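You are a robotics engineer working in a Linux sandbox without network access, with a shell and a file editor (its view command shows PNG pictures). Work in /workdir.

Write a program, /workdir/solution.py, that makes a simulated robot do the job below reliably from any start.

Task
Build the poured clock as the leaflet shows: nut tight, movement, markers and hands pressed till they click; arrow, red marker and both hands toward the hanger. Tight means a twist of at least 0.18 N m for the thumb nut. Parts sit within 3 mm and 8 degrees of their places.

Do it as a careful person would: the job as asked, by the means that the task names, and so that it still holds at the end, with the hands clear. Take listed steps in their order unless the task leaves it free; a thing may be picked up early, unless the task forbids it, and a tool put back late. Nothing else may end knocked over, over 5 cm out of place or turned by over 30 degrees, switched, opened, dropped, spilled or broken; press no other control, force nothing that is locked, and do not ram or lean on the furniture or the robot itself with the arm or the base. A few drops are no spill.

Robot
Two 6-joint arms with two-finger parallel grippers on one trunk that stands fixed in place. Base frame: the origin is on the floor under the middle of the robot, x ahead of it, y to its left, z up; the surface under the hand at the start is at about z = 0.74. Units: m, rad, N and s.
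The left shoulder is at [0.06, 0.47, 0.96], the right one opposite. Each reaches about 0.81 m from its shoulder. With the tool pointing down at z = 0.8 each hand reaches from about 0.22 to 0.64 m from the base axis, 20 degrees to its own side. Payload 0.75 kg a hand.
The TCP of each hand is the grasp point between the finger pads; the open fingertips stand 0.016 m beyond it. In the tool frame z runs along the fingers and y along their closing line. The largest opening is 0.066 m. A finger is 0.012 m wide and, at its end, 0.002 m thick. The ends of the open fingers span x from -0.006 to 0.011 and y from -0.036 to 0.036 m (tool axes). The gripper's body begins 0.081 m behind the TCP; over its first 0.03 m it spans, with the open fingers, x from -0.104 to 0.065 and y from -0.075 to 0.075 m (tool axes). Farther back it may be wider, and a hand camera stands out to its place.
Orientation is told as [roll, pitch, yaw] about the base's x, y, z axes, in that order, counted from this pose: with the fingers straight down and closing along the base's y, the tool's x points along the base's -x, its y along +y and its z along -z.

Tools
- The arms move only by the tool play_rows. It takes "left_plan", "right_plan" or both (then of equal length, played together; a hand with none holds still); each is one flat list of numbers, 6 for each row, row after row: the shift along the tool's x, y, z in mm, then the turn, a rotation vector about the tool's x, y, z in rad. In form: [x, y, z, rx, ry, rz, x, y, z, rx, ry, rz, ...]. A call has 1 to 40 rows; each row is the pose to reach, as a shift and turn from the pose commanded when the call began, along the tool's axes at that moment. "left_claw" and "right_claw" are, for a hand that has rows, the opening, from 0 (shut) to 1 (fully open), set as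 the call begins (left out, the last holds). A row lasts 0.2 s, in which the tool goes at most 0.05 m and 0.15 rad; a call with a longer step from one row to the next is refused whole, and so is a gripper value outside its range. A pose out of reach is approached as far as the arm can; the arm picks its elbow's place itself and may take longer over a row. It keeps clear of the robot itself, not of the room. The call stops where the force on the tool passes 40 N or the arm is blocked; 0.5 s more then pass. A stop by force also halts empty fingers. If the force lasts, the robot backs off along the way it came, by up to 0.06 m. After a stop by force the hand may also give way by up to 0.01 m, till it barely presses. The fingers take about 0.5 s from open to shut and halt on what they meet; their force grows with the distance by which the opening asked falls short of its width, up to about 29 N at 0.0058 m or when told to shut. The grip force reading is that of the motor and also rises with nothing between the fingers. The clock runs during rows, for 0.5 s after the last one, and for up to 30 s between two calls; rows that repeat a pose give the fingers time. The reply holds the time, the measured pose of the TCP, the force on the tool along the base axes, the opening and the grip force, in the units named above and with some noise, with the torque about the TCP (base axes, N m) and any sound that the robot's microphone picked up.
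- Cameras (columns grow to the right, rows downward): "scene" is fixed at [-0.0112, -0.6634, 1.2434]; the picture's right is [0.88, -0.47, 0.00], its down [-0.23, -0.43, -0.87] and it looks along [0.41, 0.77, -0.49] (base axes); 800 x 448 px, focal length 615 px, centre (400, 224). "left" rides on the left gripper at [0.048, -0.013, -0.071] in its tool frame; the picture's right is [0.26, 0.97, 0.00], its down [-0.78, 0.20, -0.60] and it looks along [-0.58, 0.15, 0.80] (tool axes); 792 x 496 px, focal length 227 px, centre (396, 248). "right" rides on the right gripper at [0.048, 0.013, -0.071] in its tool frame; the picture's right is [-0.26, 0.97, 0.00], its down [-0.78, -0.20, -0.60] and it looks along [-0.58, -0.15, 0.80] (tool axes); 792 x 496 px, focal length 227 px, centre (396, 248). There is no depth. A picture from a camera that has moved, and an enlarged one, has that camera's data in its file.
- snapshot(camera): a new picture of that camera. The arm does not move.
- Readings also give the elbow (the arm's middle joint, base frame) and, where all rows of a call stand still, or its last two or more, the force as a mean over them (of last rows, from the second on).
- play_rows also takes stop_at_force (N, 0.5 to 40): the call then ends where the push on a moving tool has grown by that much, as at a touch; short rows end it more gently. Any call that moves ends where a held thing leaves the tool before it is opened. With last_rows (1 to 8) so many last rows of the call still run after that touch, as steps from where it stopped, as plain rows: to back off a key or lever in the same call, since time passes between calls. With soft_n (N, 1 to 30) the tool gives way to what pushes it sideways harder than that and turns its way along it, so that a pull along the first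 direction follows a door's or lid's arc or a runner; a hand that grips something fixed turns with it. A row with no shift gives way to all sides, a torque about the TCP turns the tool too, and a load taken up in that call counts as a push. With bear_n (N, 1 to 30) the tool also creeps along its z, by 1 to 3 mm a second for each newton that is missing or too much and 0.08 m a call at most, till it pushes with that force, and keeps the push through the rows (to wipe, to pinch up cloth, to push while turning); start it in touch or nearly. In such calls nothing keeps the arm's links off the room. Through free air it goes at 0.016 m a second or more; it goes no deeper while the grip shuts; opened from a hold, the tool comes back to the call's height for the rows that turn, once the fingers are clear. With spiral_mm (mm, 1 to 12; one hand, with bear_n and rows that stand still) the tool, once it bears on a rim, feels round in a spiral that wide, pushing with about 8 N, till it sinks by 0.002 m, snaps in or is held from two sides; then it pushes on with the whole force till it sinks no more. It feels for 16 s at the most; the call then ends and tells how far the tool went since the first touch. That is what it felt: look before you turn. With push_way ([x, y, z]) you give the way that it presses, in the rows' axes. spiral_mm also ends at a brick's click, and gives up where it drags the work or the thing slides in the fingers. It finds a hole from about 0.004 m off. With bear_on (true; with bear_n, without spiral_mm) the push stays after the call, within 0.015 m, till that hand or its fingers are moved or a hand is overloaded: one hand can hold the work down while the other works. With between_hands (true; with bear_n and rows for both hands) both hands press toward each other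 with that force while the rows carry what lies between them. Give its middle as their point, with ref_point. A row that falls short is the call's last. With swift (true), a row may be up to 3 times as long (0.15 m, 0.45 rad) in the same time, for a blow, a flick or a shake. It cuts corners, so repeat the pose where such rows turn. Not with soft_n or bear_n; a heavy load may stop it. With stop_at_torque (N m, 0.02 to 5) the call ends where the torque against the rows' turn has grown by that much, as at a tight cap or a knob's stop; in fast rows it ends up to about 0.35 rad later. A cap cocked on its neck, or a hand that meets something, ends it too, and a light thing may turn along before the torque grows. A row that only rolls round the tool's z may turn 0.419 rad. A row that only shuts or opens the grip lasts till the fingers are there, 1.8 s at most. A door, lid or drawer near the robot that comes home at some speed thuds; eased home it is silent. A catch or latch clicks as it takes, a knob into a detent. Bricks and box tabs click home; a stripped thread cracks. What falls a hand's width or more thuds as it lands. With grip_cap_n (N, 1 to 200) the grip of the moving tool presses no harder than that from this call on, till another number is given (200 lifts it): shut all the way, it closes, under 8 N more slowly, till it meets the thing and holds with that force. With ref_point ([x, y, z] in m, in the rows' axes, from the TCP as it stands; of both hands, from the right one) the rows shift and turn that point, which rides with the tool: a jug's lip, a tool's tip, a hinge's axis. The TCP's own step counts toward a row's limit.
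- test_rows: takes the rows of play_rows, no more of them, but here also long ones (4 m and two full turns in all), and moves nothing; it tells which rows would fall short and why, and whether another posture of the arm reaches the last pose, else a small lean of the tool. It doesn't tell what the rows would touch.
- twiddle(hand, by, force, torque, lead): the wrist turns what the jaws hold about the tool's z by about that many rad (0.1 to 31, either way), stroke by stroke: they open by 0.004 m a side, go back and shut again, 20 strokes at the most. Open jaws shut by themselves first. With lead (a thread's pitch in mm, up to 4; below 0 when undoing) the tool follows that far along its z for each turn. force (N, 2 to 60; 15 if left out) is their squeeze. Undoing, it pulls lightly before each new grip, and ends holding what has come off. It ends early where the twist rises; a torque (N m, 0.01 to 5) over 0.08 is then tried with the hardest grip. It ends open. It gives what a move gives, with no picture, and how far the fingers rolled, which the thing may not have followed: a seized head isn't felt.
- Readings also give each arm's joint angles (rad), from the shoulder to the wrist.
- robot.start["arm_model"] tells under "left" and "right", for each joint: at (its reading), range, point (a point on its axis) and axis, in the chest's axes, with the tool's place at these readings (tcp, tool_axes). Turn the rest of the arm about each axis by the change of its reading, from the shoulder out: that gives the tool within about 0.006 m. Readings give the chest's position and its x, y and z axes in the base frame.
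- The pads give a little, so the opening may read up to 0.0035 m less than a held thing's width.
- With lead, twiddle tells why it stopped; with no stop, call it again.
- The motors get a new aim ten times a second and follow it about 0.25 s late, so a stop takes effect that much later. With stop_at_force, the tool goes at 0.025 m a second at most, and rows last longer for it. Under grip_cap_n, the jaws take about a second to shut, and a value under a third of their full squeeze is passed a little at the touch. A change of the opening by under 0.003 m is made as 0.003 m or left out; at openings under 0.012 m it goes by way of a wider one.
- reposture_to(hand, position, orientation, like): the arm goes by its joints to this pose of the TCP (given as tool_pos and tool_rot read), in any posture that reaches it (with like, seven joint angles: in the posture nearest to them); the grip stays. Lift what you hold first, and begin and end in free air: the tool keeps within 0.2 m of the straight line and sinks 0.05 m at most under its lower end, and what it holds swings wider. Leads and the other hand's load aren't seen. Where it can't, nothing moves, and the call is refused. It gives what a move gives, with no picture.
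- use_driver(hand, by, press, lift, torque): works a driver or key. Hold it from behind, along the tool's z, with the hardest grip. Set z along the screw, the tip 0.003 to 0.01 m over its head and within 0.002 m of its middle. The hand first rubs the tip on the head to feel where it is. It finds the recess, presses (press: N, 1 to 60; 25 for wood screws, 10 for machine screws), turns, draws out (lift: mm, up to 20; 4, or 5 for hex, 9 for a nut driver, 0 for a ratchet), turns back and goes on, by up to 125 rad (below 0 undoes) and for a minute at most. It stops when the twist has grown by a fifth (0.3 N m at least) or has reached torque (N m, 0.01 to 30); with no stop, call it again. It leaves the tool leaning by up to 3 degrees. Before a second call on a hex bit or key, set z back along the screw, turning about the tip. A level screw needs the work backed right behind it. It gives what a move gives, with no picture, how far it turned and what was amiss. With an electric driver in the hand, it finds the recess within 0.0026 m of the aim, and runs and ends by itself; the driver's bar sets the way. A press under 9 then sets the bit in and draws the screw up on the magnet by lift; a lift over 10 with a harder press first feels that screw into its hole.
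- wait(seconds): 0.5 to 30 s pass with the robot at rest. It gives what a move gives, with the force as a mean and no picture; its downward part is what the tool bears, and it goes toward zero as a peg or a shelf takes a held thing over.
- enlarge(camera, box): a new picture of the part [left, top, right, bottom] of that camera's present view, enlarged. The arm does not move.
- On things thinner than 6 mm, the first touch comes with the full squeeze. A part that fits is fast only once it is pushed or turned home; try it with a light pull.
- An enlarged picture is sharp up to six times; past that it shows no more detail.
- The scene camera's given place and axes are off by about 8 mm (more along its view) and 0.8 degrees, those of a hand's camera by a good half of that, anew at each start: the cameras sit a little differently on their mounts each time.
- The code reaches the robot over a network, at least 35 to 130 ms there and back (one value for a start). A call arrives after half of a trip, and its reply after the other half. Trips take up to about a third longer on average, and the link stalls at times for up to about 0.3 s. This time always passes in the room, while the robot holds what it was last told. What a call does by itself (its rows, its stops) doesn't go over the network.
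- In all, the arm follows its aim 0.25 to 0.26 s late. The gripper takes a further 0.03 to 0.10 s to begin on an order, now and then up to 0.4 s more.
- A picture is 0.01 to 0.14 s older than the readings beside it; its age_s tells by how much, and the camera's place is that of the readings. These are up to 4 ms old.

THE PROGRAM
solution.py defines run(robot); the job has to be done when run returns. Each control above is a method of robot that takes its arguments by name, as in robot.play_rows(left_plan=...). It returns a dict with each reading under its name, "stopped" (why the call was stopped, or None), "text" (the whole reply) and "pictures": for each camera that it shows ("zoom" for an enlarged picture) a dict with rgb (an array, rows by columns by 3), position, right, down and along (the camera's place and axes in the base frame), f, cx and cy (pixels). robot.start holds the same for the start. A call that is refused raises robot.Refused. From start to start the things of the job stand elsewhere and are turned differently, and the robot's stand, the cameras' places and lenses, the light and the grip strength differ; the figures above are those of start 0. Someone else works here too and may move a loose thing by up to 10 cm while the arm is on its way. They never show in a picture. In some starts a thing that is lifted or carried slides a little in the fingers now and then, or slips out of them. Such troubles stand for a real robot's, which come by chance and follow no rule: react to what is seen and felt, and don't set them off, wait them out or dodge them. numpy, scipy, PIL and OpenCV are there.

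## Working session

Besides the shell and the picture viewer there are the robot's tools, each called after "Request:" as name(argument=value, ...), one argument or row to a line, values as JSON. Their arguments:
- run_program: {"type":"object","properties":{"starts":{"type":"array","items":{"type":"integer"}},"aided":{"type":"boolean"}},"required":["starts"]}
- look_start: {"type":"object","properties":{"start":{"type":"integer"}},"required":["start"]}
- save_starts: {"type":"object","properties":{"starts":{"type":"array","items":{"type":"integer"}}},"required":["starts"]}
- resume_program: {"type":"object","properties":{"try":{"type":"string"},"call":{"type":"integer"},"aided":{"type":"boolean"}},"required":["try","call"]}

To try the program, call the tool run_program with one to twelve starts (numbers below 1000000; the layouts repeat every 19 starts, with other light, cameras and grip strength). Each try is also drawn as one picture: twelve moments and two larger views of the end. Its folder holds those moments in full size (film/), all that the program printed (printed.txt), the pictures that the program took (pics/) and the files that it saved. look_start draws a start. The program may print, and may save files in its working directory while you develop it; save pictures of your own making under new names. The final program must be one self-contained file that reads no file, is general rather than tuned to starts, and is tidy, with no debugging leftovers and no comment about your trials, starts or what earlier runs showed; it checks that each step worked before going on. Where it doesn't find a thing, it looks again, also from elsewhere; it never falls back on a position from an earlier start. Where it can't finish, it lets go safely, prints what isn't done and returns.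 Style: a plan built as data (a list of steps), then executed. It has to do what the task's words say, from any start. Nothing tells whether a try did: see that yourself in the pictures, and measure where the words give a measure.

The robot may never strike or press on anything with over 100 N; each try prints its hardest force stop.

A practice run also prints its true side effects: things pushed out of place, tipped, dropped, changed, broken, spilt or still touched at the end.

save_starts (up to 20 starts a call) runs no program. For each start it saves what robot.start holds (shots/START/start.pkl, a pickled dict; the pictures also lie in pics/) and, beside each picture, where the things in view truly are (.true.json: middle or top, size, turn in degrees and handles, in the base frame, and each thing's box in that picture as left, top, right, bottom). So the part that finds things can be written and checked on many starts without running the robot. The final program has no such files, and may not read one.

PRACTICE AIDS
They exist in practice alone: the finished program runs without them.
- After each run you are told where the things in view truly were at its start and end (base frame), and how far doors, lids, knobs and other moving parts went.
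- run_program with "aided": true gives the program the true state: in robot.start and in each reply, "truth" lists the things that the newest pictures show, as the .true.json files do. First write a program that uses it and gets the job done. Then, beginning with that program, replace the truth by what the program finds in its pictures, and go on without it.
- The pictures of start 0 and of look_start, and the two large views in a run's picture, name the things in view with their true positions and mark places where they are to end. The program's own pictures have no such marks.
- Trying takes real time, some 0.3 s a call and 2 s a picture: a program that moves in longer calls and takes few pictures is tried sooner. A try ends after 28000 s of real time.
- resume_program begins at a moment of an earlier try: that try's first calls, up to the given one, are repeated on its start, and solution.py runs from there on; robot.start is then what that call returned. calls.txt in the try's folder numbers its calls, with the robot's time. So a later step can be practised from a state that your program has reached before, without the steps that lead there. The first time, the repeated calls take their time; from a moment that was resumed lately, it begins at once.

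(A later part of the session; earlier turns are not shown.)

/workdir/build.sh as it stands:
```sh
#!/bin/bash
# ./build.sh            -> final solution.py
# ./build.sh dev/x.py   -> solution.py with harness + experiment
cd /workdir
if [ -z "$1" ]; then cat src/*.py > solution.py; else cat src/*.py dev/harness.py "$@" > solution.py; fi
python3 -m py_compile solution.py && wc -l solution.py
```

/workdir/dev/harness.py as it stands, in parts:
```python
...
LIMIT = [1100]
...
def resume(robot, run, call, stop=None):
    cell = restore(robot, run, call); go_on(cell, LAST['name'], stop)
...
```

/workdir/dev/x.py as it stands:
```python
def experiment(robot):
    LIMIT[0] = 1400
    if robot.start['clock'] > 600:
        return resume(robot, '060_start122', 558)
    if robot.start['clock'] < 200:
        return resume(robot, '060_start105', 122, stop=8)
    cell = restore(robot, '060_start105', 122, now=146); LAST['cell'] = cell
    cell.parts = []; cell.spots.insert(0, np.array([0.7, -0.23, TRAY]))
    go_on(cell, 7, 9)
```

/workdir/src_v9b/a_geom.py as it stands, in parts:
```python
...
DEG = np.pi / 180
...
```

```bash
cd /workdir && cat src/e_arm.py
```

```text
# ---------------------------------------------------------------- the arms

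MOVING = [0, 1, 3, 4, 5, 6]
FINE = [1, 3, 4, 5]
GRIPPER_BODY = np.vstack([block((-104, 65), (-30, 30), (-81, -111)), block((-25, 25), (-75, 75), (-81, -111))]) * MM


def near_trunk(tool):
    """By how much the gripper's body comes too near to the robot's own platform."""
    corners = apply(tool, GRIPPER_BODY)
    return max(np.minimum(0.16 - corners[:, 0], 0.9 - corners[:, 2]).max(), 0.0)


class Chain:
    """The kinematics that the robot states for one arm."""

    def __init__(self, model, chest):
        self.zero = np.array(model["at"])[MOVING]
        self.limits = np.array(model["range"])[MOVING]
        self.points = apply(chest, np.array(model["point"])[MOVING])
        axes = np.array(model["axis"])[MOVING] @ chest[:3, :3].T
        self.axes = axes / length(axes)[:, None]
        self.end = chest @ frame(Rotation.from_matrix(np.array(model["tool_axes"]).T).as_matrix(), model["tcp"])

    def forward(self, joints):
        """The tool's pose and its rates of change with the joints."""
        pose, axes, points = np.eye(4), [], []
        for axis, point, angle in zip(self.axes, self.points, joints - self.zero):
            axes.append(pose[:3, :3] @ axis)
            points.append(pose[:3, :3] @ point + pose[:3, 3])
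            rotation = turn(axis * angle)
            pose = pose @ frame(rotation, point - rotation @ point)
        pose = pose @ self.end
        return pose, np.hstack([np.cross(axes, pose[:3, 3] - np.array(points)), axes]).T

    def solve(self, goal, joints):
        """Joint angles near the given ones that bring the tool to goal, and whether they do."""
        joints = joints.copy()
        for _ in range(40):
            pose, rates = self.forward(joints)
            miss = gap(pose, goal)
            if np.abs(miss).max() < 1e-5:
                return joints, True
            step = np.linalg.solve(rates.T @ rates + 1e-5 * np.eye(6), rates.T @ miss)
            joints += step * min(1.0, 0.4 / np.abs(step).max())
            joints[2] = max(joints[2], 0.05)
        return joints, False


def read_pose(reply, side):
    rotation = Rotation.from_euler("xyz", reply[side + "_tool_rot"]).as_matrix() @ TOOL_DOWN
    return frame(rotation, reply[side + "_tool_pos"])


def picture_pose(picture):
    axes = np.array([picture["right"], picture["down"], picture["along"]]).T
    return frame(Rotation.from_matrix(axes).as_matrix(), picture["position"])


class Arm:
    """One arm: its self-calibration, its friction model and its moves, all in true room coordinates."""

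    FULL_OPENING = 0.066
    STIFFNESS = np.array([43, 265, 227, 10.4, 37, 10.4])
    # Spread of the unknowns: joint offsets, shift of the arm, play between flange and fingers.
    ERROR_SPREAD = np.array([0.02] * 3 + [0.07] * 3 + [0.008] * 3 + [0.0007] * 3 + [0.005] * 3)

    def __init__(self, robot, side, link):
        start = robot.start
        self.side, self.link = side, link
        self.chain = Chain(start["arm_model"][side], frame(np.array(start["chest axes"]).T, start["chest position"]))
        self.shoulder = self.chain.points[1]
        self.errors = np.zeros(15)
        self.sightings = []
        self.take_reading(start)
        self.mount = inverse(read_pose(start, side)) @ picture_pose(start["pictures"][side])
        self.nominal_mount = self.mount
        self.focal = start["pictures"][side]["f"]
        self.picture_size = np.array(start["pictures"][side]["rgb"].shape[1::-1])
        self.command = None
        self.droop = np.array([0, 0.042, 0.035, 0, 0, 0])
        self.wander = np.zeros(6)

    def take_reading(self, reply):
        self.joints = self.chain.solve(read_pose(reply, self.side), np.array(reply[self.side + "_joint angles"])[MOVING])[0]
        self.opening = reply[self.side + "_width"]
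        self.twist = reply[self.side + "_ft_torque"][2]

    # ----- true kinematics

    def tool_at(self, joints):
        pose = self.chain.forward(joints + self.errors[:6])[0]
        return shifted(pose, self.errors[6:9]) @ nudged(np.eye(4), self.errors[9:])

    @property
    def tool(self):
        return self.tool_at(self.joints)

    def joints_for(self, tool, near):
        flange = shifted(tool @ inverse(nudged(np.eye(4), self.errors[9:])), -self.errors[6:9])
        joints, solved = self.chain.solve(flange, near + self.errors[:6])
        return joints - self.errors[:6], solved

    def posture(self, tool):
        """Joint angles for a tool pose with the elbow up, or None if it is out of comfortable reach."""
        wrist = tool[:3, 3] - 0.2 * tool[:3, 2] - self.shoulder
        if not 0.17 < length(wrist) < 0.592 or near_trunk(tool):
            return None
        hand = np.sign(self.chain.axes[0, 2])
        swing = bearing(self.chain.points[4] - self.shoulder)
        seed = np.array([self.chain.zero[0] + hand * wrap(bearing(wrist) - swing), 0.4, 1.5, 0.0, 1.2, 0.0])
        seed[5] = gap(self.tool_at(seed), tool)[3:] @ self.chain.forward(seed)[1][3:, 5]
        joints, solved = self.joints_for(tool, seed)
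        joints[5] = wrap(joints[5])
        inside = (joints > self.chain.limits[:, 0] + 0.15).all() and (joints < self.chain.limits[:, 1] - 0.15).all()
        return joints if solved and inside and joints[4] > 0.2 else None

    def learn(self, sighting, height, name):
        """Refines the calibration with a level thing at a known height; one name means one place."""
        self.sightings.append((name, height, sighting.view.joints, sighting.local, sighting.information))
        places = {label: levelled(self.tool_at(joints) @ self.mount @ local, z) for label, z, joints, local, _ in self.sightings}
        names, places = list(places), list(places.values())
        for _ in range(4):
            size = 15 + 3 * len(names)
            normal = np.diag(np.r_[self.ERROR_SPREAD ** -2.0, np.ones(size - 15)])
            pull = np.r_[-self.errors / self.ERROR_SPREAD ** 2, np.zeros(size - 15)]
            for label, _, joints, local, information in self.sightings:
                k = names.index(label)
                flange, joint_rates = self.chain.forward(joints + self.errors[:6])
                tool = self.tool_at(joints)
                camera = tool @ self.mount
                pose = camera @ local
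                from_tool = lever(pose[:3, 3] - tool[:3, 3])
                rates = np.zeros((6, size))
                rates[:, :15] = np.hstack([from_tool @ joint_rates, np.eye(6)[:, :3], from_tool @ in_axes(flange[:3, :3])])
                rates[[0, 1, 5], 15 + 3 * k + np.arange(3)] = -1
                axes = in_axes(camera[:3, :3])
                doubt = (axes @ np.linalg.inv(information + belief([50] * 6)) @ axes.T
                         + from_tool @ np.linalg.inv(belief([0.4, 0.4, 0.4, 0.15, 0.15, 0.15])) @ from_tool.T)
                miss = gap(pose, places[k])
                weight = np.linalg.inv(doubt)
                if len(self.sightings) > 5:
                    weight /= np.sqrt(1 + miss @ weight @ miss / 20)
                normal += rates.T @ weight @ rates
                pull += rates.T @ weight @ miss
            step = np.linalg.solve(normal, pull)
            self.errors = self.errors + step[:15]
            places = [nudged(p, np.array([x, y, 0, 0, 0, a])) for p, (x, y, a) in zip(places, step[15:].reshape(-1, 3))]

    # ----- pictures

    def look(self, at=None, radius=None):
        """A picture; given a point and a radius, one enlarged around them."""
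        if at is not None:
            seen = apply(inverse(self.tool @ self.mount), at)
            half = max(radius * self.focal * length(seen) / max(seen[2], 0.02) ** 2, self.picture_size[1] / 12)
            half = half * self.picture_size / self.picture_size[1]
            if seen[2] > 0.02 and half[0] < 0.42 * self.picture_size[0]:
                middle = np.clip(seen[:2] / seen[2] * self.focal + self.picture_size / 2, half, self.picture_size - half)
                box = [int(round(v)) for v in (*(middle - half), *(middle + half))]
                return View(self.link("enlarge", camera=self.side, box=box)["pictures"]["zoom"], self)
        return View(self.link("snapshot", camera=self.side)["pictures"][self.side], self)

    # ----- moves

    def rates_at(self, joints, point):
        """How a point of the tool shifts and turns with the joints."""
        pose, rates = self.chain.forward(joints + self.errors[:6])
        return lever(pose[:3, :3] @ point) @ rates

    def sag(self, joints):
        """By how much the command must lead each joint to bear the arm's weight."""
        return self.droop * self.rates_at(joints, [0, 0, -0.2])[2]

    def band(self, joints):
        """Half the width of the band in which friction holds each joint still."""
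        return np.array([4.5, 4 + 23 * abs(self.rates_at(joints, [0, 0, -0.2])[2, 1]), 10, 2.2, 2, 4]) * 0.001

    def anchor(self):
        """Gives the arm an absolute command, so that the commanded pose is known again."""
        pose = self.chain.forward(self.joints + self.sag(self.joints))[0]
        self.link("reposture_to", hand=self.side, position=pose[:3, 3].tolist(),
                  orientation=Rotation.from_matrix(pose[:3, :3] @ TOOL_DOWN).as_euler("xyz").tolist())
        self.command, self.wander = pose, np.zeros(6)

    def play(self, poses, opening=None, **options):
        """Plays commanded poses as rows and tells whether all were in reach; after a stop the commanded pose is not known."""
        commands = [self.command]
        for pose in poses:
            before, step = commands[-1], gap(commands[-1], pose)
            count = int(max(length(step[:3]) / 0.049, length(step[3:]) / 0.148)) + 1
            commands += [nudged(before, step * (k + 1) / count) for k in range(count)]
        for first in range(1, len(commands), 40):
            steps = [in_axes(self.command[:3, :3].T) @ gap(self.command, pose) for pose in commands[first:first + 40]]
            arguments = {self.side + "_plan": (steps / np.repeat([MM, 1], 3)).ravel().tolist(), **options}
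            if opening is not None:
                arguments[self.side + "_claw"] = float(np.clip(opening / self.FULL_OPENING, 0, 1))
            reply = self.link("play_rows", **arguments)
            self.command = commands[first:first + 40][-1]
            if reply["stopped"]:
                self.command = None
                raise Trouble(reply["stopped"])
            if "out of reach" in reply["text"]:
                self.command = None
                return False
        return True

    def follow(self, path, opening=None, free=True, pause=0):
        """Drags the joints along a path against gravity and friction; those with no way to go rest mid-band.

        The motors' aim wanders as the arm moves; in free air, where the joints end tells by how much."""
        if self.command is None:
            self.anchor()
        start, commands = self.joints, [self.command]
        at, side, run, wander = start.copy(), np.zeros(6), np.zeros(6), self.wander
        for joints in path:
            moves = np.abs(joints - at) > 0.0006
            run = np.where(moves, np.abs(joints - at) + run * (np.sign(joints - at) == side), run)
            side, at = np.where(moves, np.sign(joints - at), side), np.where(moves, joints, at)
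            band = self.band(at)
            aim = at + self.sag(at) + wander + side * band
            commands.append(self.chain.forward(aim)[0])
            wander = wander * np.exp(-length(gap(*commands[-2:])[:3]) / 0.06)
        if self.play(commands[1:] + commands[-1:] * pause, opening) and free:
            lead = aim - self.joints - self.sag(self.joints)
            dragged = np.where((side == 0) & (np.abs(self.joints - start) > 0.0015), 0.5 * np.sign(self.joints - start), 0)
            sure = (side != 0) & ((len(path) < 3) | (run > 0.008))
            seen = np.clip(wander, lead - band, lead + band) - dragged * band * [1, 1, 1, 0, 0, 0]
            wander = wander + 0.6 * (np.where(sure, lead - side * band, seen) - wander)
            if len(path) > 4:
                self.droop += np.where(sure & (self.droop > 0), -0.25 * np.clip(wander, -0.006, 0.006), 0)
        self.wander = wander
        if np.abs(wander).max() > 0.02:
            self.command = None

    def path_through(self, goals, pace):
        """Joint angles, one set per row, along straight lines through the goals."""
        path, pose, joints = [], self.tool, self.joints
        for goal in goals:
            step = gap(pose, goal)
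            end = self.posture(goal)
            roll = 0.0
            if end is not None and length(step[3:]) > 1.0:
                roll = end[5] - joints[5]
                roll *= np.sign(self.chain.forward(joints)[1][3:, 5] @ pose[:3, 2])
                step = gap(pose, goal @ frame(turn_z(-roll)))
            count = int(max(length(step[:3]) / pace, (length(step[3:]) + abs(roll)) / 0.125)) + 1
            for share in np.arange(1, count + 1) / count:
                joints, solved = self.joints_for(nudged(pose, step * share) @ frame(turn_z(roll * share)), joints)
                if not solved:
                    raise Trouble(f"the {self.side} arm does not reach that far")
                path.append(joints)
            pose = goal
        return path

    def move(self, *goals, pace=0.04, **options):
        """Moves the tool along straight lines; pace is the longest step of a row."""
        path = self.path_through(goals, pace)
        self.follow(path, pause=int(pace > 0.02 and len(path) > 2), **options)

    def miss(self, goal, point):
        return gap(self.tool @ frame(place=point), goal @ frame(place=point))

    def correction(self, goal, point):
        """The joint step that brings a point of the tool to its place at the goal.

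        Where they can, the shoulder and the wrist do it alone: the other joints then rest mid-band and hold still."""
        rates, miss, step = self.rates_at(self.joints, point), self.miss(goal, point), np.zeros(6)
        step[FINE] = np.linalg.solve(rates[np.ix_([0, 1, 2, 5], FINE)], miss[[0, 1, 2, 5]])
        step[5] *= abs(step[5]) > 0.004
        if length((miss - rates @ step)[3:]) > 2 * DEG:
            return self.joints_for(goal, self.joints)[0] - self.joints
        return step

    def settle(self, goal, point, aside, height):
        """Corrects the pose till a point of the tool is that near to its place at the goal."""
        for _ in range(5):
            miss = self.miss(goal, point)
            if length(miss[:2]) < aside and abs(miss[2]) < height and length(miss[3:]) < 2.5 * DEG:
                return
            before = self.tool
            self.follow([self.joints + self.correction(goal, point)])
            if -miss[2] > height + 2 * MM and gap(self.tool, before)[2] < 0.5 * MM:
                raise Trouble("the fingers meet something on their way down")

    def line_up(self, goal, point, height, aside):
        """Hovers about that high, where lowering the shoulder alone brings a point of the tool to its place at the goal."""
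        for attempt in range(9):
            miss, arc = self.miss(goal, point), self.rates_at(self.joints, point)[:3, 1]
            clear = 0.6 * height < -miss[2] < height + 5 * MM
            true = length(miss[:3] - arc * miss[2] / arc[2]) < aside * (1 + attempt / 12)
            if clear and true and abs(miss[5]) < 0.7 * DEG and length(miss[3:]) < 2.5 * DEG:
                return
            step = self.correction(goal, point)
            step[1] += height / arc[2]
            step[1] *= not (clear and abs(step[1]) < 0.007)
            self.follow([self.joints + step])

    def lower(self, goal, point, beyond):
        """Lowers a point of the tool to beyond its height at the goal, by the shoulder alone."""
        drop = apply(goal, point)[2] - beyond - apply(self.tool, point)[2]
        step = np.eye(6)[1] * drop / self.rates_at(self.joints, point)[2, 1]
        self.follow([self.joints + step / 2, self.joints + step], free=False)

    def push(self, point, *forces, toward=None, opening=None):
        """Bears straight down with a point of the tool, with one force after another; the last one stays.

        Given a pose toward which to slide, the wrist urges the point that way."""
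        if self.command is None:
            self.anchor()
        rates, rest = self.rates_at(self.joints, point), self.joints + self.sag(self.joints) + self.wander
        if toward is not None:
            rest[3:5] += 1.5 * np.linalg.solve(rates[:2, 3:5], self.miss(toward, point)[:2])
        bends = np.outer(forces, -rates[2] / self.STIFFNESS)
        bends[:, 1] += self.band(self.joints)[1] * np.tanh(bends[:, 1] / 0.004)
        self.play([self.chain.forward(rest + bend)[0] for bend in bends], opening)

    def roll(self, angle, pace=0.41, **options):
        """Turns the last joint alone, clockwise as the camera sees it; tells whether it was stopped."""
        if self.command is None:
            self.anchor()
        count = int(abs(angle) / pace) + 1
        rows = [v for k in range(count) for v in (0.0, 0.0, 0.0, 0.0, 0.0, float(angle * (k + 1) / count))]
        stopped = bool(self.link("play_rows", **{self.side + "_plan": rows}, **options)["stopped"])
        self.command = None if stopped else self.command @ frame(turn_z(angle))
        return stopped

    def grip(self, opening, **options):
        if self.command is None:
            self.anchor()
        self.play([self.command], opening, **options)
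```

```bash
cd /workdir && ./build.sh dev/x.py && grep -n 'STEP 2[12]' runs/060_start122/log.txt && awk '/STEP 22/{f=1} f' runs/060_start122/log.txt | grep -v 'out of reach\|survey' | cut -c1-170 | head -50
```

```text
2574 solution.py
320:[537 672s] ==== STEP 21 press on the hour hand
337:[558 698s] ==== STEP 22 press on the minute hand
[558 698s] ==== STEP 22 press on the minute hand
[558 698s]    hold left pitch 0 first -161 last -134 cost inf
[558 698s]    hold right pitch 28 first 19 last 46 cost 5.5
[558 698s]    hold left pitch 0 first 1 last 1 cost 0.2
[562 705s]    located [ 444.3 -130.8  744.1] h-4.0 t0.0 moved [ 1.3 -0.5 -0.6] 
[567 709s]    take [0.1 0.2 0.5] mm [-0.1  0.4 -0.2] deg F[0.4, 0.3, 0.3] w12.5
[571 715s]    put down [311.7 139.9 772.7] h23.2 t0.3
[575 723s]    located [314.3 141.8 772.6] h23.5 t0.0 moved [ 2.5  1.9 -0.2] 
[579 726s]    take [ 0.2 -0.2 -0.5] mm [ 0.1 -0.1 -0.2] deg F[-1.8, 2.4, -0.3] w12.5
[581 728s]     refit [ 0.1 -0.   0.6] mm [ 0.5 -0.2 -0.2] deg q0.91 n62
[581 728s]     dial [327.3 178.5 773.1] h23.2 t0.3 | [-0.4 -0.2  0.4] mm [0. 0. 0.] deg n167
[584 731s]       lined    [ 1.5 -0.7  9.9] tilt 1.2 h0.0 F[1.9, -2.0, -1.3] w12.5
[585 732s]       lower 4  [-1.1  0.7  4. ] tilt 0.5 h0.2 F[-4.6, 4.8, 7.0] w12.5
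[586 733s]       push 8   [-1.1  0.6  3.9] tilt 0.7 h0.2 F[-6.4, 6.9, 13.8] w12.5
[586 733s]     PECK minute hand True
[587 735s]       push 20  [-1.7  1.2  4.2] tilt 0.8 h0.2 F[-0.7, 3.1, -1.8] w12.5
[588 736s]       push 28  [-1.8  0.9  4.1] tilt 0.9 h0.3 F[1.3, -1.8, -1.3] w12.5
[592 740s]     dial [327.2 178.3 773.3] h23.1 t0.2 | [-0.1 -0.2  0.2] mm [ 0.1  0.1 -0.1] deg n179
[592 740s]    spot minute hand None q0.17 
[592 740s] >>>> press on the minute hand: the minute hand is not in its place
[594 742s]    recovered
[596 744s]     dial [327.8 178.8 772.7] h23.2 t0.2 | [ 0.6  0.5 -0.6] mm [-0.2 -0.2  0. ] deg n313
[598 746s]     dial [327.5 178.3 772.9] h23.2 t0.3 | [-0.4 -0.5  0.1] mm [-0.1  0.1 -0. ] deg n198
[598 746s]    spot minute hand None q0.19 
[622 808s] >>>> press on the minute hand: no minute hand is to be found
[622 808s]    recovered
[625 815s]     dial [328.2 178.9 772.7] h23.2 t0.3 | [ 0.7  0.6 -0.2] mm [-0.1 -0.2  0.1] deg n306
[627 817s]     dial [327.6 178.1 773. ] h23.2 t0.3 | [-0.6 -0.8  0.3] mm [-0.1  0.1 -0.1] deg n217
[627 817s]    spot minute hand None q0.22 
[652 878s] >>>> press on the minute hand: no minute hand is to be found
[652 878s]    recovered
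[655 885s]     dial [327.6 178.9 772.6] h23.1 t0.2 | [-0.   0.7 -0.3] mm [-0.2 -0.2 -0. ] deg n309
[657 887s]     dial [327.5 178.2 772.9] h23.1 t0.3 | [-0.1 -0.7  0.2] mm [-0.1  0.1  0. ] deg n215
[657 887s]    spot minute hand None q0.22 
[680 948s] >>>> press on the minute hand: no minute hand is to be found
[680 948s]    recovered
[683 954s]     dial [327.5 178.8 772.8] h23.3 t0.3 | [-0.   0.6 -0. ] mm [-0.2 -0.1  0.1] deg n314
[685 956s]     dial [327.7 178.4 773. ] h23.2 t0.2 | [ 0.2 -0.3  0.2] mm [ 0.   0.  -0.1] deg n212
[685 956s]    spot minute hand None q0.16 
[709 1019s] >>>> press on the minute hand: no minute hand is to be found
[709 1019s]    recovered
[713 1026s]     dial [327.8 178.9 772.9] h23.2 t0.3 | [ 0.   0.4 -0.1] mm [-0.2 -0.1  0. ] deg n308
[715 1028s]     dial [327.4 178.1 773.3] h23.2 t0.3 | [-0.4 -0.7  0.4] mm [-0.1  0.1 -0. ] deg n205
[715 1028s]    spot minute hand None q0.24 
[740 1089s] >>>> press on the minute hand: no minute hand is to be found
[740 1089s]    recovered
[744 1098s]     dial [328.  178.7 772.9] h23.3 t0.3 | [ 0.6  0.6 -0.3] mm [-0.2 -0.2  0.1] deg n313
[746 1100s]     dial [327.6 178.2 772.9] h23.1 t0.2 | [-0.5 -0.5 -0.1] mm [ 0.1  0.1 -0.1] deg n204
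[746 1100s]    spot minute hand None q0.16 
[770 1157s] >>>> press on the minute hand: no minute hand is to be found
```

Request:
resume_program(
  try="060_start122",
  call=558,
)

```text
start 122: the program ran to its end; ended at 729 s after 22 calls; force stops 0; side effects: none; picture: runs/064_start122/film.png
truly, at the start (base frame, m): clock case middle [0.464, 0.209, 0.753], turned -33.0 degrees; poured dial middle [0.442, 0.489, 0.792], turned -99.0 degrees; rubber washer middle [0.444, 0.005, 0.754], turned 87.0 degrees; clock movement middle [0.285, 0.514, 0.771], turned -99.0 degrees; thumb nut middle [0.625, -0.067, 0.744], turned -152.0 degrees; twelve marker middle [0.284, -0.088, 0.75], turned 87.0 degrees; hour marker middle [0.331, -0.142, 0.75], turned 87.0 degrees; hour marker middle [0.289, 0.016, 0.75], turned 87.0 degrees; quarter marker middle [0.336, -0.039, 0.75], turned 87.0 degrees; hour marker middle [0.383, -0.093, 0.75], turned 87.0 degrees; hour marker middle [0.281, -0.14, 0.75], turned 87.0 degrees; quarter marker middle [0.389, 0.011, 0.75], turned 87.0 degrees; hour marker middle [0.286, -0.036, 0.75], turned 87.0 degrees; hour marker middle [0.334, -0.091, 0.75], turned 87.0 degrees; quarter marker middle [0.381, -0.145, 0.75], turned 87.0 degrees; hour marker middle [0.339, 0.013, 0.75], turned 87.0 degrees
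truly, at the end (base frame, m): clock case middle [0.349, 0.182, 0.753], turned -68.0 degrees; poured dial middle [0.327, 0.172, 0.77], turned -67.0 degrees; rubber washer middle [0.327, 0.173, 0.774], turned 104.0 degrees; clock movement middle [0.323, 0.171, 0.775], turned -67.0 degrees; thumb nut middle [0.327, 0.173, 0.78], turned -159.0 degrees; twelve marker middle [0.399, 0.203, 0.778], turned 106.0 degrees; hour marker middle [0.28, 0.11, 0.778], turned 52.0 degrees; hour marker middle [0.265, 0.219, 0.778], turned 153.0 degrees; quarter marker middle [0.255, 0.142, 0.778], turned 79.0 degrees; hour marker middle [0.404, 0.163, 0.778], turned 167.0 degrees; hour marker middle [0.389, 0.126, 0.778], turned 159.0 degrees; quarter marker middle [0.296, 0.244, 0.778], turned 145.0 degrees; hour marker middle [0.374, 0.235, 0.778], turned 90.0 degrees; hour marker middle [0.318, 0.095, 0.778], turned 14.0 degrees; quarter marker middle [0.358, 0.101, 0.778], turned 123.0 degrees; hour marker middle [0.336, 0.25, 0.778], turned 114.0 degrees
[580] end; sim 729 real 66 s
```

```bash
cd /workdir && cat runs/064_start122/log.txt | grep -v 'out of reach\|survey' | cut -c1-170 | head -50; cat runs/064_start122/printed.txt
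```

```text
[558 0s] ==== STEP 22 press on the minute hand
[558 0s]    hold right pitch 48 first 19 last 46 cost 6.0
[562 704s]    located [ 444.  -130.7  744.4] h-4.5 t0.0 moved [ 1.  -0.4 -0.3] 
[565 707s]    take [1.2 0.8 0.8] mm [0.  0.  0.1] deg F[1.3, 1.3, 0.1] w12.5
[567 710s]     refit [-1.4 -0.1  0.1] mm [ 0.4 -2.1 -0.4] deg q0.89 n51
[567 710s]     dial [328.8 178.6 772. ] h21.5 t0.1 | [ 1.  -0.1 -0.7] mm [ 0.2  0.  -1.7] deg n240
[572 715s]       lined    [ 0.8  1.3 10.1] tilt 1.2 h-0.1 F[1.3, 1.8, 1.2] w12.5
[573 716s]       lower 4  [-0.2  0.3  1.2] tilt 0.5 h0.1 F[-3.1, -9.1, 4.4] w12.5
[573 716s]     PECK minute hand True
[574 718s]    !! play_rows snap None
[574 718s]       push 20  [-0.3 -1.2 -0.7] tilt 1.2 h-0.6 F[-0.7, -3.9, -2.0] w12.5
[579 726s]     dial [328.6 177.6 772.9] h23.8 t0.2 | [-0.2 -1.   0.8] mm [-0.2 -0.1  2.3] deg n311
[579 726s]    HAND minute hand amiss -2.0 clear 5.7
[580 729s] >>>> end; sim 729 real 66 s
[580] end; sim 729 real 66 s
```

```bash
cd /workdir && grep -n '^PITCHES' src_v9b/h_parts.py && cat > dev/x.py <<'E'
def experiment(robot):
    global PITCHES
    LIMIT[0] = 1000
    PITCHES = np.arange(0, 41, 4) * DEG
    return resume(robot, '060_start122', 558)
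E
./build.sh dev/x.py
```

```text
8:PITCHES = np.arange(0, 37, 4) * DEG
2570 solution.py
```

Request:
resume_program(
  try="060_start122",
  call=558,
)

```text
start 122: the program ran to its end; ended at 745 s after 38 calls; force stops 0; side effects: none; picture: runs/065_start122/film.png
truly, at the start (base frame, m): clock case middle [0.464, 0.209, 0.753], turned -33.0 degrees; poured dial middle [0.442, 0.489, 0.792], turned -99.0 degrees; rubber washer middle [0.444, 0.005, 0.754], turned 87.0 degrees; clock movement middle [0.285, 0.514, 0.771], turned -99.0 degrees; thumb nut middle [0.625, -0.067, 0.744], turned -152.0 degrees; twelve marker middle [0.284, -0.088, 0.75], turned 87.0 degrees; hour marker middle [0.331, -0.142, 0.75], turned 87.0 degrees; hour marker middle [0.289, 0.016, 0.75], turned 87.0 degrees; quarter marker middle [0.336, -0.039, 0.75], turned 87.0 degrees; hour marker middle [0.383, -0.093, 0.75], turned 87.0 degrees; hour marker middle [0.281, -0.14, 0.75], turned 87.0 degrees; quarter marker middle [0.389, 0.011, 0.75], turned 87.0 degrees; hour marker middle [0.286, -0.036, 0.75], turned 87.0 degrees; hour marker middle [0.334, -0.091, 0.75], turned 87.0 degrees; quarter marker middle [0.381, -0.145, 0.75], turned 87.0 degrees; hour marker middle [0.339, 0.013, 0.75], turned 87.0 degrees
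truly, at the end (base frame, m): clock case middle [0.346, 0.185, 0.753], turned -68.0 degrees; poured dial middle [0.325, 0.175, 0.77], turned -67.0 degrees; rubber washer middle [0.324, 0.176, 0.774], turned 103.0 degrees; clock movement middle [0.32, 0.174, 0.775], turned -68.0 degrees; thumb nut middle [0.325, 0.176, 0.78], turned -159.0 degrees; twelve marker middle [0.397, 0.205, 0.778], turned 106.0 degrees; hour marker middle [0.277, 0.113, 0.778], turned 52.0 degrees; hour marker middle [0.263, 0.222, 0.778], turned 152.0 degrees; quarter marker middle [0.252, 0.145, 0.778], turned 78.0 degrees; hour marker middle [0.402, 0.165, 0.778], turned 166.0 degrees; hour marker middle [0.386, 0.128, 0.778], turned 158.0 degrees; quarter marker middle [0.295, 0.247, 0.778], turned 145.0 degrees; hour marker middle [0.372, 0.237, 0.778], turned 89.0 degrees; hour marker middle [0.314, 0.098, 0.778], turned 14.0 degrees; quarter marker middle [0.354, 0.103, 0.778], turned 122.0 degrees; hour marker middle [0.335, 0.252, 0.778], turned 113.0 degrees
[596] end; sim 745 real 116 s
```

```bash
cd /workdir && cat runs/065_start122/log.txt | grep -v 'out of reach\|survey' | cut -c1-170 | head -50; cat runs/065_start122/printed.txt
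```

```text
[558 0s] ==== STEP 22 press on the minute hand
[558 0s]    hold right pitch 40 first 19 last 46 cost 8.3
[558 0s]    hold right pitch 28 first 19 last 46 cost 5.5
[558 0s]    hold left pitch 0 first 1 last 1 cost 0.2
[562 704s]    located [ 444.  -130.7  744.1] h-4.2 t0.0 moved [ 0.9 -0.4 -0.6] 
[567 709s]    take [ 0.6 -0.1  1. ] mm [-0.3  0.2 -0.2] deg F[1.3, 1.4, 0.7] w12.5
[571 715s]    put down [311.7 139.9 772.7] h23.2 t0.3
[575 723s]    located [313.2 141.8 773.1] h26.7 t0.0 moved [1.5 2.  0.4] 
[578 726s]    take [-0.6  0.3 -0.7] mm [-0.1  0.1 -0. ] deg F[-0.2, -1.0, -0.5] w12.5
[580 727s]     refit [0.2 0.  1.2] mm [ 0.3  0.2 -0.2] deg q0.87 n60
[580 727s]     dial [327.5 178.5 773.1] h23.1 t0.2 | [-0.2 -0.2  0.3] mm [ 0.1  0.  -0.1] deg n168
[581 729s]       lined    [ 1.5 -0.9 10.5] tilt 0.9 h0.1 F[-2.1, 2.1, -1.0] w12.5
[582 730s]       lower 4  [ 1.3 -0.6  4.3] tilt 0.6 h0.2 F[-0.5, 1.2, 4.2] w12.5
[583 731s]       push 8   [ 1.4 -0.6  4.3] tilt 0.7 h0.2 F[1.7, -1.9, 11.1] w12.5
[584 732s]       lower -6 [ 3.3 -2.5 13.2] tilt 1.5 h0.2 F[2.3, -2.2, -3.8] w12.5
[584 732s]     PECK minute hand False
[585 732s]     refit [ 0.2 -0.1 -0.3] mm [ 0.2  0.4 -0.1] deg q0.90 n60
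[585 732s]     dial [327.5 178.7 773.2] h23.1 t0.2 | [-0.   0.2  0.1] mm [-0. -0.  0.] deg n174
[589 735s]       lined    [ 0.6 -0.6  8.5] tilt 0.9 h0.1 F[-2.4, 1.7, -1.0] w12.5
[590 736s]       lower 4  [0.4 0.4 2.3] tilt 1.0 h-0.0 F[-1.5, 1.4, 2.8] w12.5
[590 736s]     PECK minute hand True
[591 738s]    !! play_rows snap None
[591 738s]       push 20  [-1.2  2.  -1.3] tilt 1.1 h-0.1 F[1.9, -2.4, -5.7] w12.5
[595 743s]     dial [326.1 180.2 772.9] h23.3 t0.2 | [-1.4  1.6 -0.3] mm [-0.2 -0.1  0.2] deg n312
[595 743s]    HAND minute hand amiss -1.0 clear 5.6
[596 745s] >>>> end; sim 745 real 116 s
[596] end; sim 745 real 116 s
```

```bash
cd /workdir && cat src/a_geom.py src/c_view.py
```

```text
"""Builds the poured clock with two soft arms, guided by the cameras on the hands."""
import itertools

import cv2
import numpy as np
from scipy.spatial.transform import Rotation

MM = 0.001
DEG = np.pi / 180
UP = np.array([0.0, 0.0, 1.0])
TOOL_DOWN = np.diag([-1.0, 1.0, -1.0])


class Trouble(Exception):
    """Something did not go as it should; the step may be tried again."""


# ---------------------------------------------------------------- geometry

def turn(vector):
    return cv2.Rodrigues(np.asarray(vector, float))[0]


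def turn_z(angle):
    return turn([0.0, 0.0, angle])


def turn_of(matrix):
    return Rotation.from_matrix(matrix).as_rotvec()


def frame(rotation=np.eye(3), place=(0.0, 0.0, 0.0)):
    pose = np.eye(4)
    pose[:3, :3], pose[:3, 3] = rotation, place
    return pose


def inverse(pose):
    return frame(pose[:3, :3].T, -pose[:3, :3].T @ pose[:3, 3])


def apply(pose, points):
    return np.asarray(points) @ pose[:3, :3].T + pose[:3, 3]


def shifted(pose, shift):
    return frame(pose[:3, :3], pose[:3, 3] + shift)


def raised(pose, height):
    return shifted(pose, height * UP)


def nudged(pose, step):
    """The pose after a shift and a turn about its own origin, both along the outer axes."""
    return frame(turn(step[3:]) @ pose[:3, :3], pose[:3, 3] + step[:3])


def gap(pose, goal):
    """The step that nudges pose into goal."""
    return np.r_[goal[:3, 3] - pose[:3, 3], turn_of(goal[:3, :3] @ pose[:3, :3].T)]


def heading(pose):
    return np.arctan2(pose[1, 0], pose[0, 0])


def tilt(pose):
    return np.arccos(np.clip(pose[2, 2], -1, 1))


def level(place, angle=0.0):
    return frame(turn_z(angle), place)


def levelled(pose, height):
    return level([pose[0, 3], pose[1, 3], height], heading(pose))


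def level_at(pose):
    return levelled(pose, pose[2, 3])


def resting(pose):
    """A thing that seems nearly level is taken to stand flat."""
    return level_at(pose) if tilt(pose) < 4 * DEG else pose


def wrap(angle):
    return (angle + np.pi) % (2 * np.pi) - np.pi


def bearing(vector):
    return np.arctan2(vector[1], vector[0])


def way(angle):
    return np.array([np.cos(angle), np.sin(angle), 0.0])


def length(vector):
    return np.linalg.norm(vector, axis=-1)


def cross_matrix(v):
    return np.array([[0, -v[2], v[1]], [v[2], 0, -v[0]], [-v[1], v[0], 0]])


def lever(offset):
    """Maps a shift and turn at one point to the shift and turn at a point offset from it."""
    matrix = np.eye(6)
    matrix[:3, 3:] = -cross_matrix(offset)
    return matrix


def in_axes(rotation):
    return np.kron(np.eye(2), rotation)


# ---------------------------------------------------------------- pictures and outline fitting

TIP = 16 * MM
PAD_MIDDLE = 2.7 * MM
# Each finger as convex blocks. A row (a, b, c, d) means a * x + b * out + c * back <= d, with
# out counted outward from the pad's end and back counted from the fingertip, in mm.
FINGER_BLOCKS = [
    np.array([[1, 0, -0.204, 7.7], [-1, 0, -0.359, 2.2], [0, -1, 0.099, 0], [0, 1, -0.427, 1.6],
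              [0, 0, -1, 0], [0, 0, 1, 66]]),
    np.array([[1, 0, 0, 25.3], [-1, 0, 0, 26], [0, -1, 0, -7.8], [0, 1, -0.24, 12.5],
              [1, 0, -0.84, -25.9], [0, 0, -1, -52], [0, 0, 1, 85]]),
]


def sample(image, pixels):
    pixels = np.asarray(pixels, np.float32)
    if pixels.ndim == 2:
        return sample(image, pixels[None])[0]
    return cv2.remap(image, pixels[..., 0], pixels[..., 1], cv2.INTER_LINEAR, borderMode=cv2.BORDER_REPLICATE)


def behind_fingers(eye, points, opening, margin):
    """Which points (tool frame) the fingers hide from the eye."""
    hidden = np.zeros(len(points), bool)
    for side in (1, -1):
        start, ends = (np.stack([p[..., 0], side * p[..., 1] - opening / 2, TIP - p[..., 2]], -1) / MM
                       for p in (eye, points))
        for block in FINGER_BLOCKS:
            rate = (ends - start) @ block[:, :3].T
            room = block[:, 3] + margin / MM - block[:, :3] @ start
            meet = room / np.where(np.abs(rate) < 1e-9, 1e-9, rate)
            enter = np.where(rate < 0, meet, 0).max(1)
            leave = np.where(rate >= 0, meet, 1).min(1)
            hidden |= enter < np.minimum(leave, 1)
    return hidden


class View:
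    """A picture from a hand's camera, with the arm's state when it was taken."""

    def __init__(self, picture, arm):
        self.arm, self.opening, self.joints = arm, arm.opening, arm.joints
        self.rgb = np.ascontiguousarray(picture["rgb"])
        self.image = cv2.GaussianBlur(self.rgb.astype(np.float32), (0, 0), 0.7)
        self.focal = picture["f"]
        self.centre = np.array([picture["cx"], picture["cy"]]) - 0.5
        self.size = np.array(self.rgb.shape[1::-1])

    @property
    def tool(self):
        return self.arm.tool_at(self.joints)

    @property
    def pose(self):
        return self.tool @ self.arm.mount

    def softened(self, angle):
        """The picture blurred for sampling at steps of the given angle."""
        blur = 0.4 * angle * self.focal
        return cv2.GaussianBlur(self.image, (0, 0), np.sqrt(blur ** 2 - 0.49)) if blur > 0.9 else self.image

    def pixels(self, points):
        """Where points given in the camera's frame fall in the picture."""
        return points[..., :2] / np.maximum(points[..., 2:], 1e-4) * self.focal + self.centre

    def project(self, points):
        return self.pixels(apply(inverse(self.pose), points))

    def rays(self, pixels):
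        flat = (np.asarray(pixels, float) - self.centre) / self.focal
        return np.concatenate([flat, np.ones_like(flat[..., :1])], -1)

    def on_plane(self, pixels, height):
        pose = self.pose
        rays = self.rays(pixels) @ pose[:3, :3].T
        return pose[:3, 3] + rays * (height - pose[2, 3]) / np.minimum(rays[..., 2:], -1e-3)

    def shows(self, points, margin=0.7 * MM, border=4):
        """Which points (camera's frame) are in the picture and clear of the fingers."""
        pixels = self.pixels(points)
        inside = (points[:, 2] > 0.01) & ((pixels > border) & (pixels < self.size - 1 - border)).all(1)
        mount = self.arm.mount
        return inside & ~behind_fingers(mount[:3, 3], apply(mount, points), self.opening, margin)

    def scan(self, pixels, normals, reach):
        """Colours along the normals, and the offsets (pixels) they belong to."""
        offsets = np.arange(-np.ceil(reach) - 2, np.ceil(reach) + 2.1, 0.5)
        return offsets, sample(self.image, pixels[:, None] + offsets[None, :, None] * normals[:, None])

    def edges(self, pixels, normals, reach, tones):
        """Offset and strength of the likeliest edge along each normal.

        A tone is a colour direction in which the inside exceeds the outside; zero means any change."""
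        offsets, plain = self.scan(pixels, normals, reach)
        colours = np.log(plain + 25)
        change = colours[:, :-4] - colours[:, 4:]
        mean = change.mean(2, keepdims=True)
        free = np.sqrt(mean[..., 0] ** 2 + 2 * ((change - mean) ** 2).sum(2))
        strength = np.where(tones.any(1)[:, None], (change * tones[:, None]).sum(2), free)
        strength *= np.sqrt(np.exp(colours[:, 2:-2]).mean(2) / 150)
        offsets = offsets[2:-2]
        peak = (strength[:, 1:-1] >= strength[:, :-2]) & (strength[:, 1:-1] >= strength[:, 2:])
        merit = np.where(peak, np.sqrt(np.maximum(strength[:, 1:-1], 0)), 0)
        best = (merit * np.exp(-0.5 * (offsets[1:-1] / reach) ** 2)).argmax(1) + 1
        rows = np.arange(len(best))
        found = np.where(peak[rows, best - 1], strength[rows, best], 0)
        change = plain[:, :-4] - plain[:, 4:]
        steepness = (change * change[rows, best][:, None]).sum(2)
        for _ in range(2):
            best = np.clip(best + np.argmax([steepness[rows, best + k] for k in (-1, 0, 1)], 0) - 1, 1, len(offsets) - 2)
        before, at, after = (steepness[rows, best + k] for k in (-1, 0, 1))
        return offsets[best] + np.clip(0.25 * (before - after) / np.minimum(before - 2 * at + after, -1e-6), -0.25, 0.25), found


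ANY = np.zeros(3)
LIGHT = np.ones(3) / 3
DARK = -LIGHT
WARM = np.array([0.7, 0.3, -1.0])
RED = np.array([1.0, -0.5, -0.5])
COOL = np.array([-1.0, 0.3, 0.7])


class Piece:
    """A convex piece of a thing. A solid one hides the pieces listed before it."""

    def __init__(self, corners, tone=ANY, solid=True, marks=40, keep=None):
        self.corners = np.array(corners, float) * MM
        self.tone, self.solid, self.marks, self.keep = tone, solid, marks, keep

    def outline(self, view, pose):
        """Marks on the outline (thing's frame), their outward normals and the outline itself (picture)."""
        pixels = view.pixels(apply(pose, self.corners))
        order = cv2.convexHull(pixels.astype(np.float32), clockwise=False, returnPoints=False).ravel()
        loop, corners = pixels[order], self.corners[order]
        sides = np.roll(loop, -1, 0) - loop
        spans = np.maximum(length(sides), 1e-9)
        run = np.r_[0, np.cumsum(spans)]
        along = (np.arange(self.marks) + 0.5) / max(self.marks, 1) * run[-1]
        k = np.clip(np.searchsorted(run, along) - 1, 0, len(loop) - 1)
        share = ((along - run[k]) / spans[k])[:, None]
        points = corners[k] + share * (np.roll(corners, -1, 0) - corners)[k]
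        return points, np.c_[sides[k, 1], -sides[k, 0]] / spans[k, None], loop


def shaded(shape):
    """A shape whose white pieces need not be lighter than what is round them, as in the hand's shadow."""
    return [Piece(piece.corners / MM, ANY, piece.solid, piece.marks, piece.keep) if piece.tone is LIGHT else piece for piece in shape]


def outside_by(loop, pixels):
    """About how far the pixels lie outside a convex outline (negative inside)."""
    sides = np.roll(loop, -1, 0) - loop
    real = length(sides) > 1e-3
    normals = np.c_[sides[real, 1], -sides[real, 0]] / length(sides[real])[:, None]
    return ((pixels[:, None] - loop[real]) * normals).sum(2).max(1)


def marks_of(view, shape, pose, covers):
    """The visible marks of a shape whose pose in the camera's frame is given."""
    marks = []
    covers = [(loop, 2.0) for loop in covers]
    for piece in reversed(shape):
        points, normals, loop = piece.outline(view, pose)
        if len(points):
            seen = apply(pose, points)
            keep = view.shows(seen)
            if piece.keep:
                keep &= piece.keep(points / MM)
            for cover, margin in covers:
                keep &= outside_by(cover, view.pixels(seen)) > margin
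            marks.append((points[keep], normals[keep], np.tile(piece.tone, (keep.sum(), 1))))
        if piece.solid:
            covers.append((loop, 1.0))
    return [np.vstack(column) for column in zip(*marks)]


def loops_of(view, shape, pose):
    """The outlines of a thing's solid pieces, for use as covers."""
    return [piece.outline(view, pose)[2] for piece in shape if piece.solid]


def pixel_rates(view, pose, points):
    """How the points' pixels change with a nudge of the pose (camera's frame)."""
    seen = apply(pose, points)
    x, y, z = seen.T
    rates = view.focal / z[:, None, None] * np.stack([np.c_[z / z, 0 * z, -x / z], np.c_[0 * z, z / z, -y / z]], 1)
    return np.concatenate([rates, np.cross((seen - pose[:3, 3])[:, None], rates)], 2)


def belief(spread, axes=np.eye(3)):
    """Information matrix for standard deviations (mm, then degrees) along the given axes."""
    turned = in_axes(axes)
    return turned @ np.diag(1 / (np.array(spread) * np.repeat([MM, DEG], 3)) ** 2) @ turned.T


class Sighting:
    """A thing as found in a view: its pose in the camera's frame, how sure and how well it fits."""

    def __init__(self, view, local, information, quality, count):
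        self.view, self.local, self.information = view, local, information
        self.quality, self.count = quality, count

    @property
    def pose(self):
        return self.view.pose @ self.local

    @property
    def in_hand(self):
        return self.view.arm.mount @ self.local


def fit_outline(view, shape, start, expected, prior, slack, covers=()):
    """Moves a shape (camera's frame) till its outline lies on the picture's edges."""
    pose, data = start, np.zeros((6, 6))
    reach = max(slack * view.focal / max(start[2, 3], 0.03), 2.0)
    least = max(1.5, 0.25 * MM * view.focal / max(start[2, 3], 0.03))
    for last_round in range(-8, 1):
        points, normals, tones = marks_of(view, shape, pose, covers)
        if len(points) < 8:
            return Sighting(view, pose, data, 0.0, 0)
        pixels = view.pixels(apply(pose, points))
        offsets, strength = view.edges(pixels, normals, reach, tones)
        found = pixels + offsets[:, None] * normals
        trust = np.clip((strength - 0.02) / 0.1, 0, 1)
        for _ in range(3):
            miss = ((found - view.pixels(apply(pose, points))) * normals).sum(1)
            rates = (pixel_rates(view, pose, points) * normals[:, :, None]).sum(1)
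            weight = trust / (1 + (miss / (0.4 * reach)) ** 2) ** 2 / (0.5 * reach) ** 2
            data = rates.T @ (rates * weight[:, None])
            pose = nudged(pose, np.linalg.solve(data + prior, rates.T @ (weight * miss) + prior @ gap(pose, expected)))
        if reach <= least and last_round > -5:
            break
        reach = max(reach * 0.6, least)
    good = (np.abs(miss) < 0.6 * least) & (strength > 0.04)
    return Sighting(view, pose, data, good.mean(), int(good.sum()))


def fit_points(view, points, pixels, start, prior, blur):
    """The pose that puts the points on the pixels, its information matrix and which points agree."""
    pose = start
    for spread in blur * np.array([20, 10, 5, 2.5, 1.5, 1, 1]):
        miss = pixels - view.pixels(apply(pose, points))
        rates = pixel_rates(view, pose, points).reshape(-1, 6)
        weight = np.repeat(1 / (1 + (length(miss) / (2 * spread)) ** 2) ** 2 / blur ** 2, 2)
        data = rates.T @ (rates * weight[:, None])
        pose = nudged(pose, np.linalg.solve(data + prior, rates.T @ (weight * miss.ravel()) + prior @ gap(pose, start)))
    return pose, data, length(miss) < 3 * blur


def fit_placed(view, shape, guess, spread, slack, covers=()):
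    """Fits a thing whose place in the room is roughly known; spread is along the room's axes."""
    camera = view.pose
    local = inverse(camera) @ guess
    return fit_outline(view, shape, local, local, belief(spread, camera[:3, :3].T), slack, covers)


def finger_marks(opening, eye):
    """Points on the fingers' outlines (tool frame), their edges' directions, and points inside."""
    marks = []
    for side in (1, -1):
        near, far, outer = (np.array([x * MM, side * (opening / 2 + out * MM), TIP])
                            for x, out in ((7.7, 0), (-2.2, 0), (7.7, 1.6)))
        lines = [(outer, 0.03 * np.array([0.204, side * 0.427, -1]), 14), (near, outer - near, 2)]
        if side * (eye[1] - near[1]) > 0.099 * (TIP - eye[2]):
            lines.append((near, 0.03 * np.array([0.204, side * 0.099, -1]), 14))
        else:
            lines += [(near, far - near, 8), (far, 0.03 * np.array([-0.359, side * 0.099, -1]), 14)]
        for start, span, count in lines:
            for share in (np.arange(count) + 0.7) / (count + 0.4):
                marks.append((start + share * span, span, (0.002, side * (opening / 2 + 0.005), 0)))
    return [np.array(column) for column in zip(*marks)]


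def find_mount(view, nominal):
    """The camera's true pose on the gripper, from the outlines of the open fingers."""
    points, spans, inner = finger_marks(view.opening, nominal[:3, 3])

    def in_picture(pose):
        pixels = view.pixels(apply(pose, points))
        along = view.pixels(apply(pose, points + 0.01 * spans)) - pixels
        normals = np.c_[along[:, 1], -along[:, 0]] / length(along)[:, None]
        return pixels, normals * np.sign(((pixels - view.pixels(apply(pose, inner))) * normals).sum(1))[:, None]

    def contrast(pose):
        pixels, normals = in_picture(pose)
        return (sample(shade, pixels + 4 * normals) - sample(shade, pixels - 4 * normals)).sum()

    shade = cv2.GaussianBlur(np.clip(view.image.max(2), 70, 130), (0, 0), 1.5)
    expected = inverse(nominal)
    pose = max((inverse(shifted(nominal, shift)) for shift in np.mgrid[-14:15:2, -14:15:2, -16:17:4].reshape(3, -1).T * MM),
               key=contrast)
    prior = belief([4, 4, 4, 0.3, 0.3, 0.3])
    for reach in (6, 4, 3, 2, 2):
        pixels, normals = in_picture(pose)
        offsets, strength = view.edges(pixels, normals, reach, np.tile(DARK, (len(pixels), 1)))
        found = pixels + offsets[:, None] * normals
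        for _ in range(4):
            miss = ((found - view.pixels(apply(pose, points))) * normals).sum(1)
            rates = (pixel_rates(view, pose, points) * normals[:, :, None]).sum(1)
            weight = (strength > 0.15) / (1 + (miss / (0.25 * reach)) ** 2) ** 2 / (0.2 * reach) ** 2
            pose = nudged(pose, np.linalg.solve(rates.T @ (rates * weight[:, None]) + prior,
                                                rates.T @ (weight * miss) + prior @ gap(pose, expected)))
    return inverse(pose), ((np.abs(miss) < 0.6) & (strength > 0.15)).mean()
```

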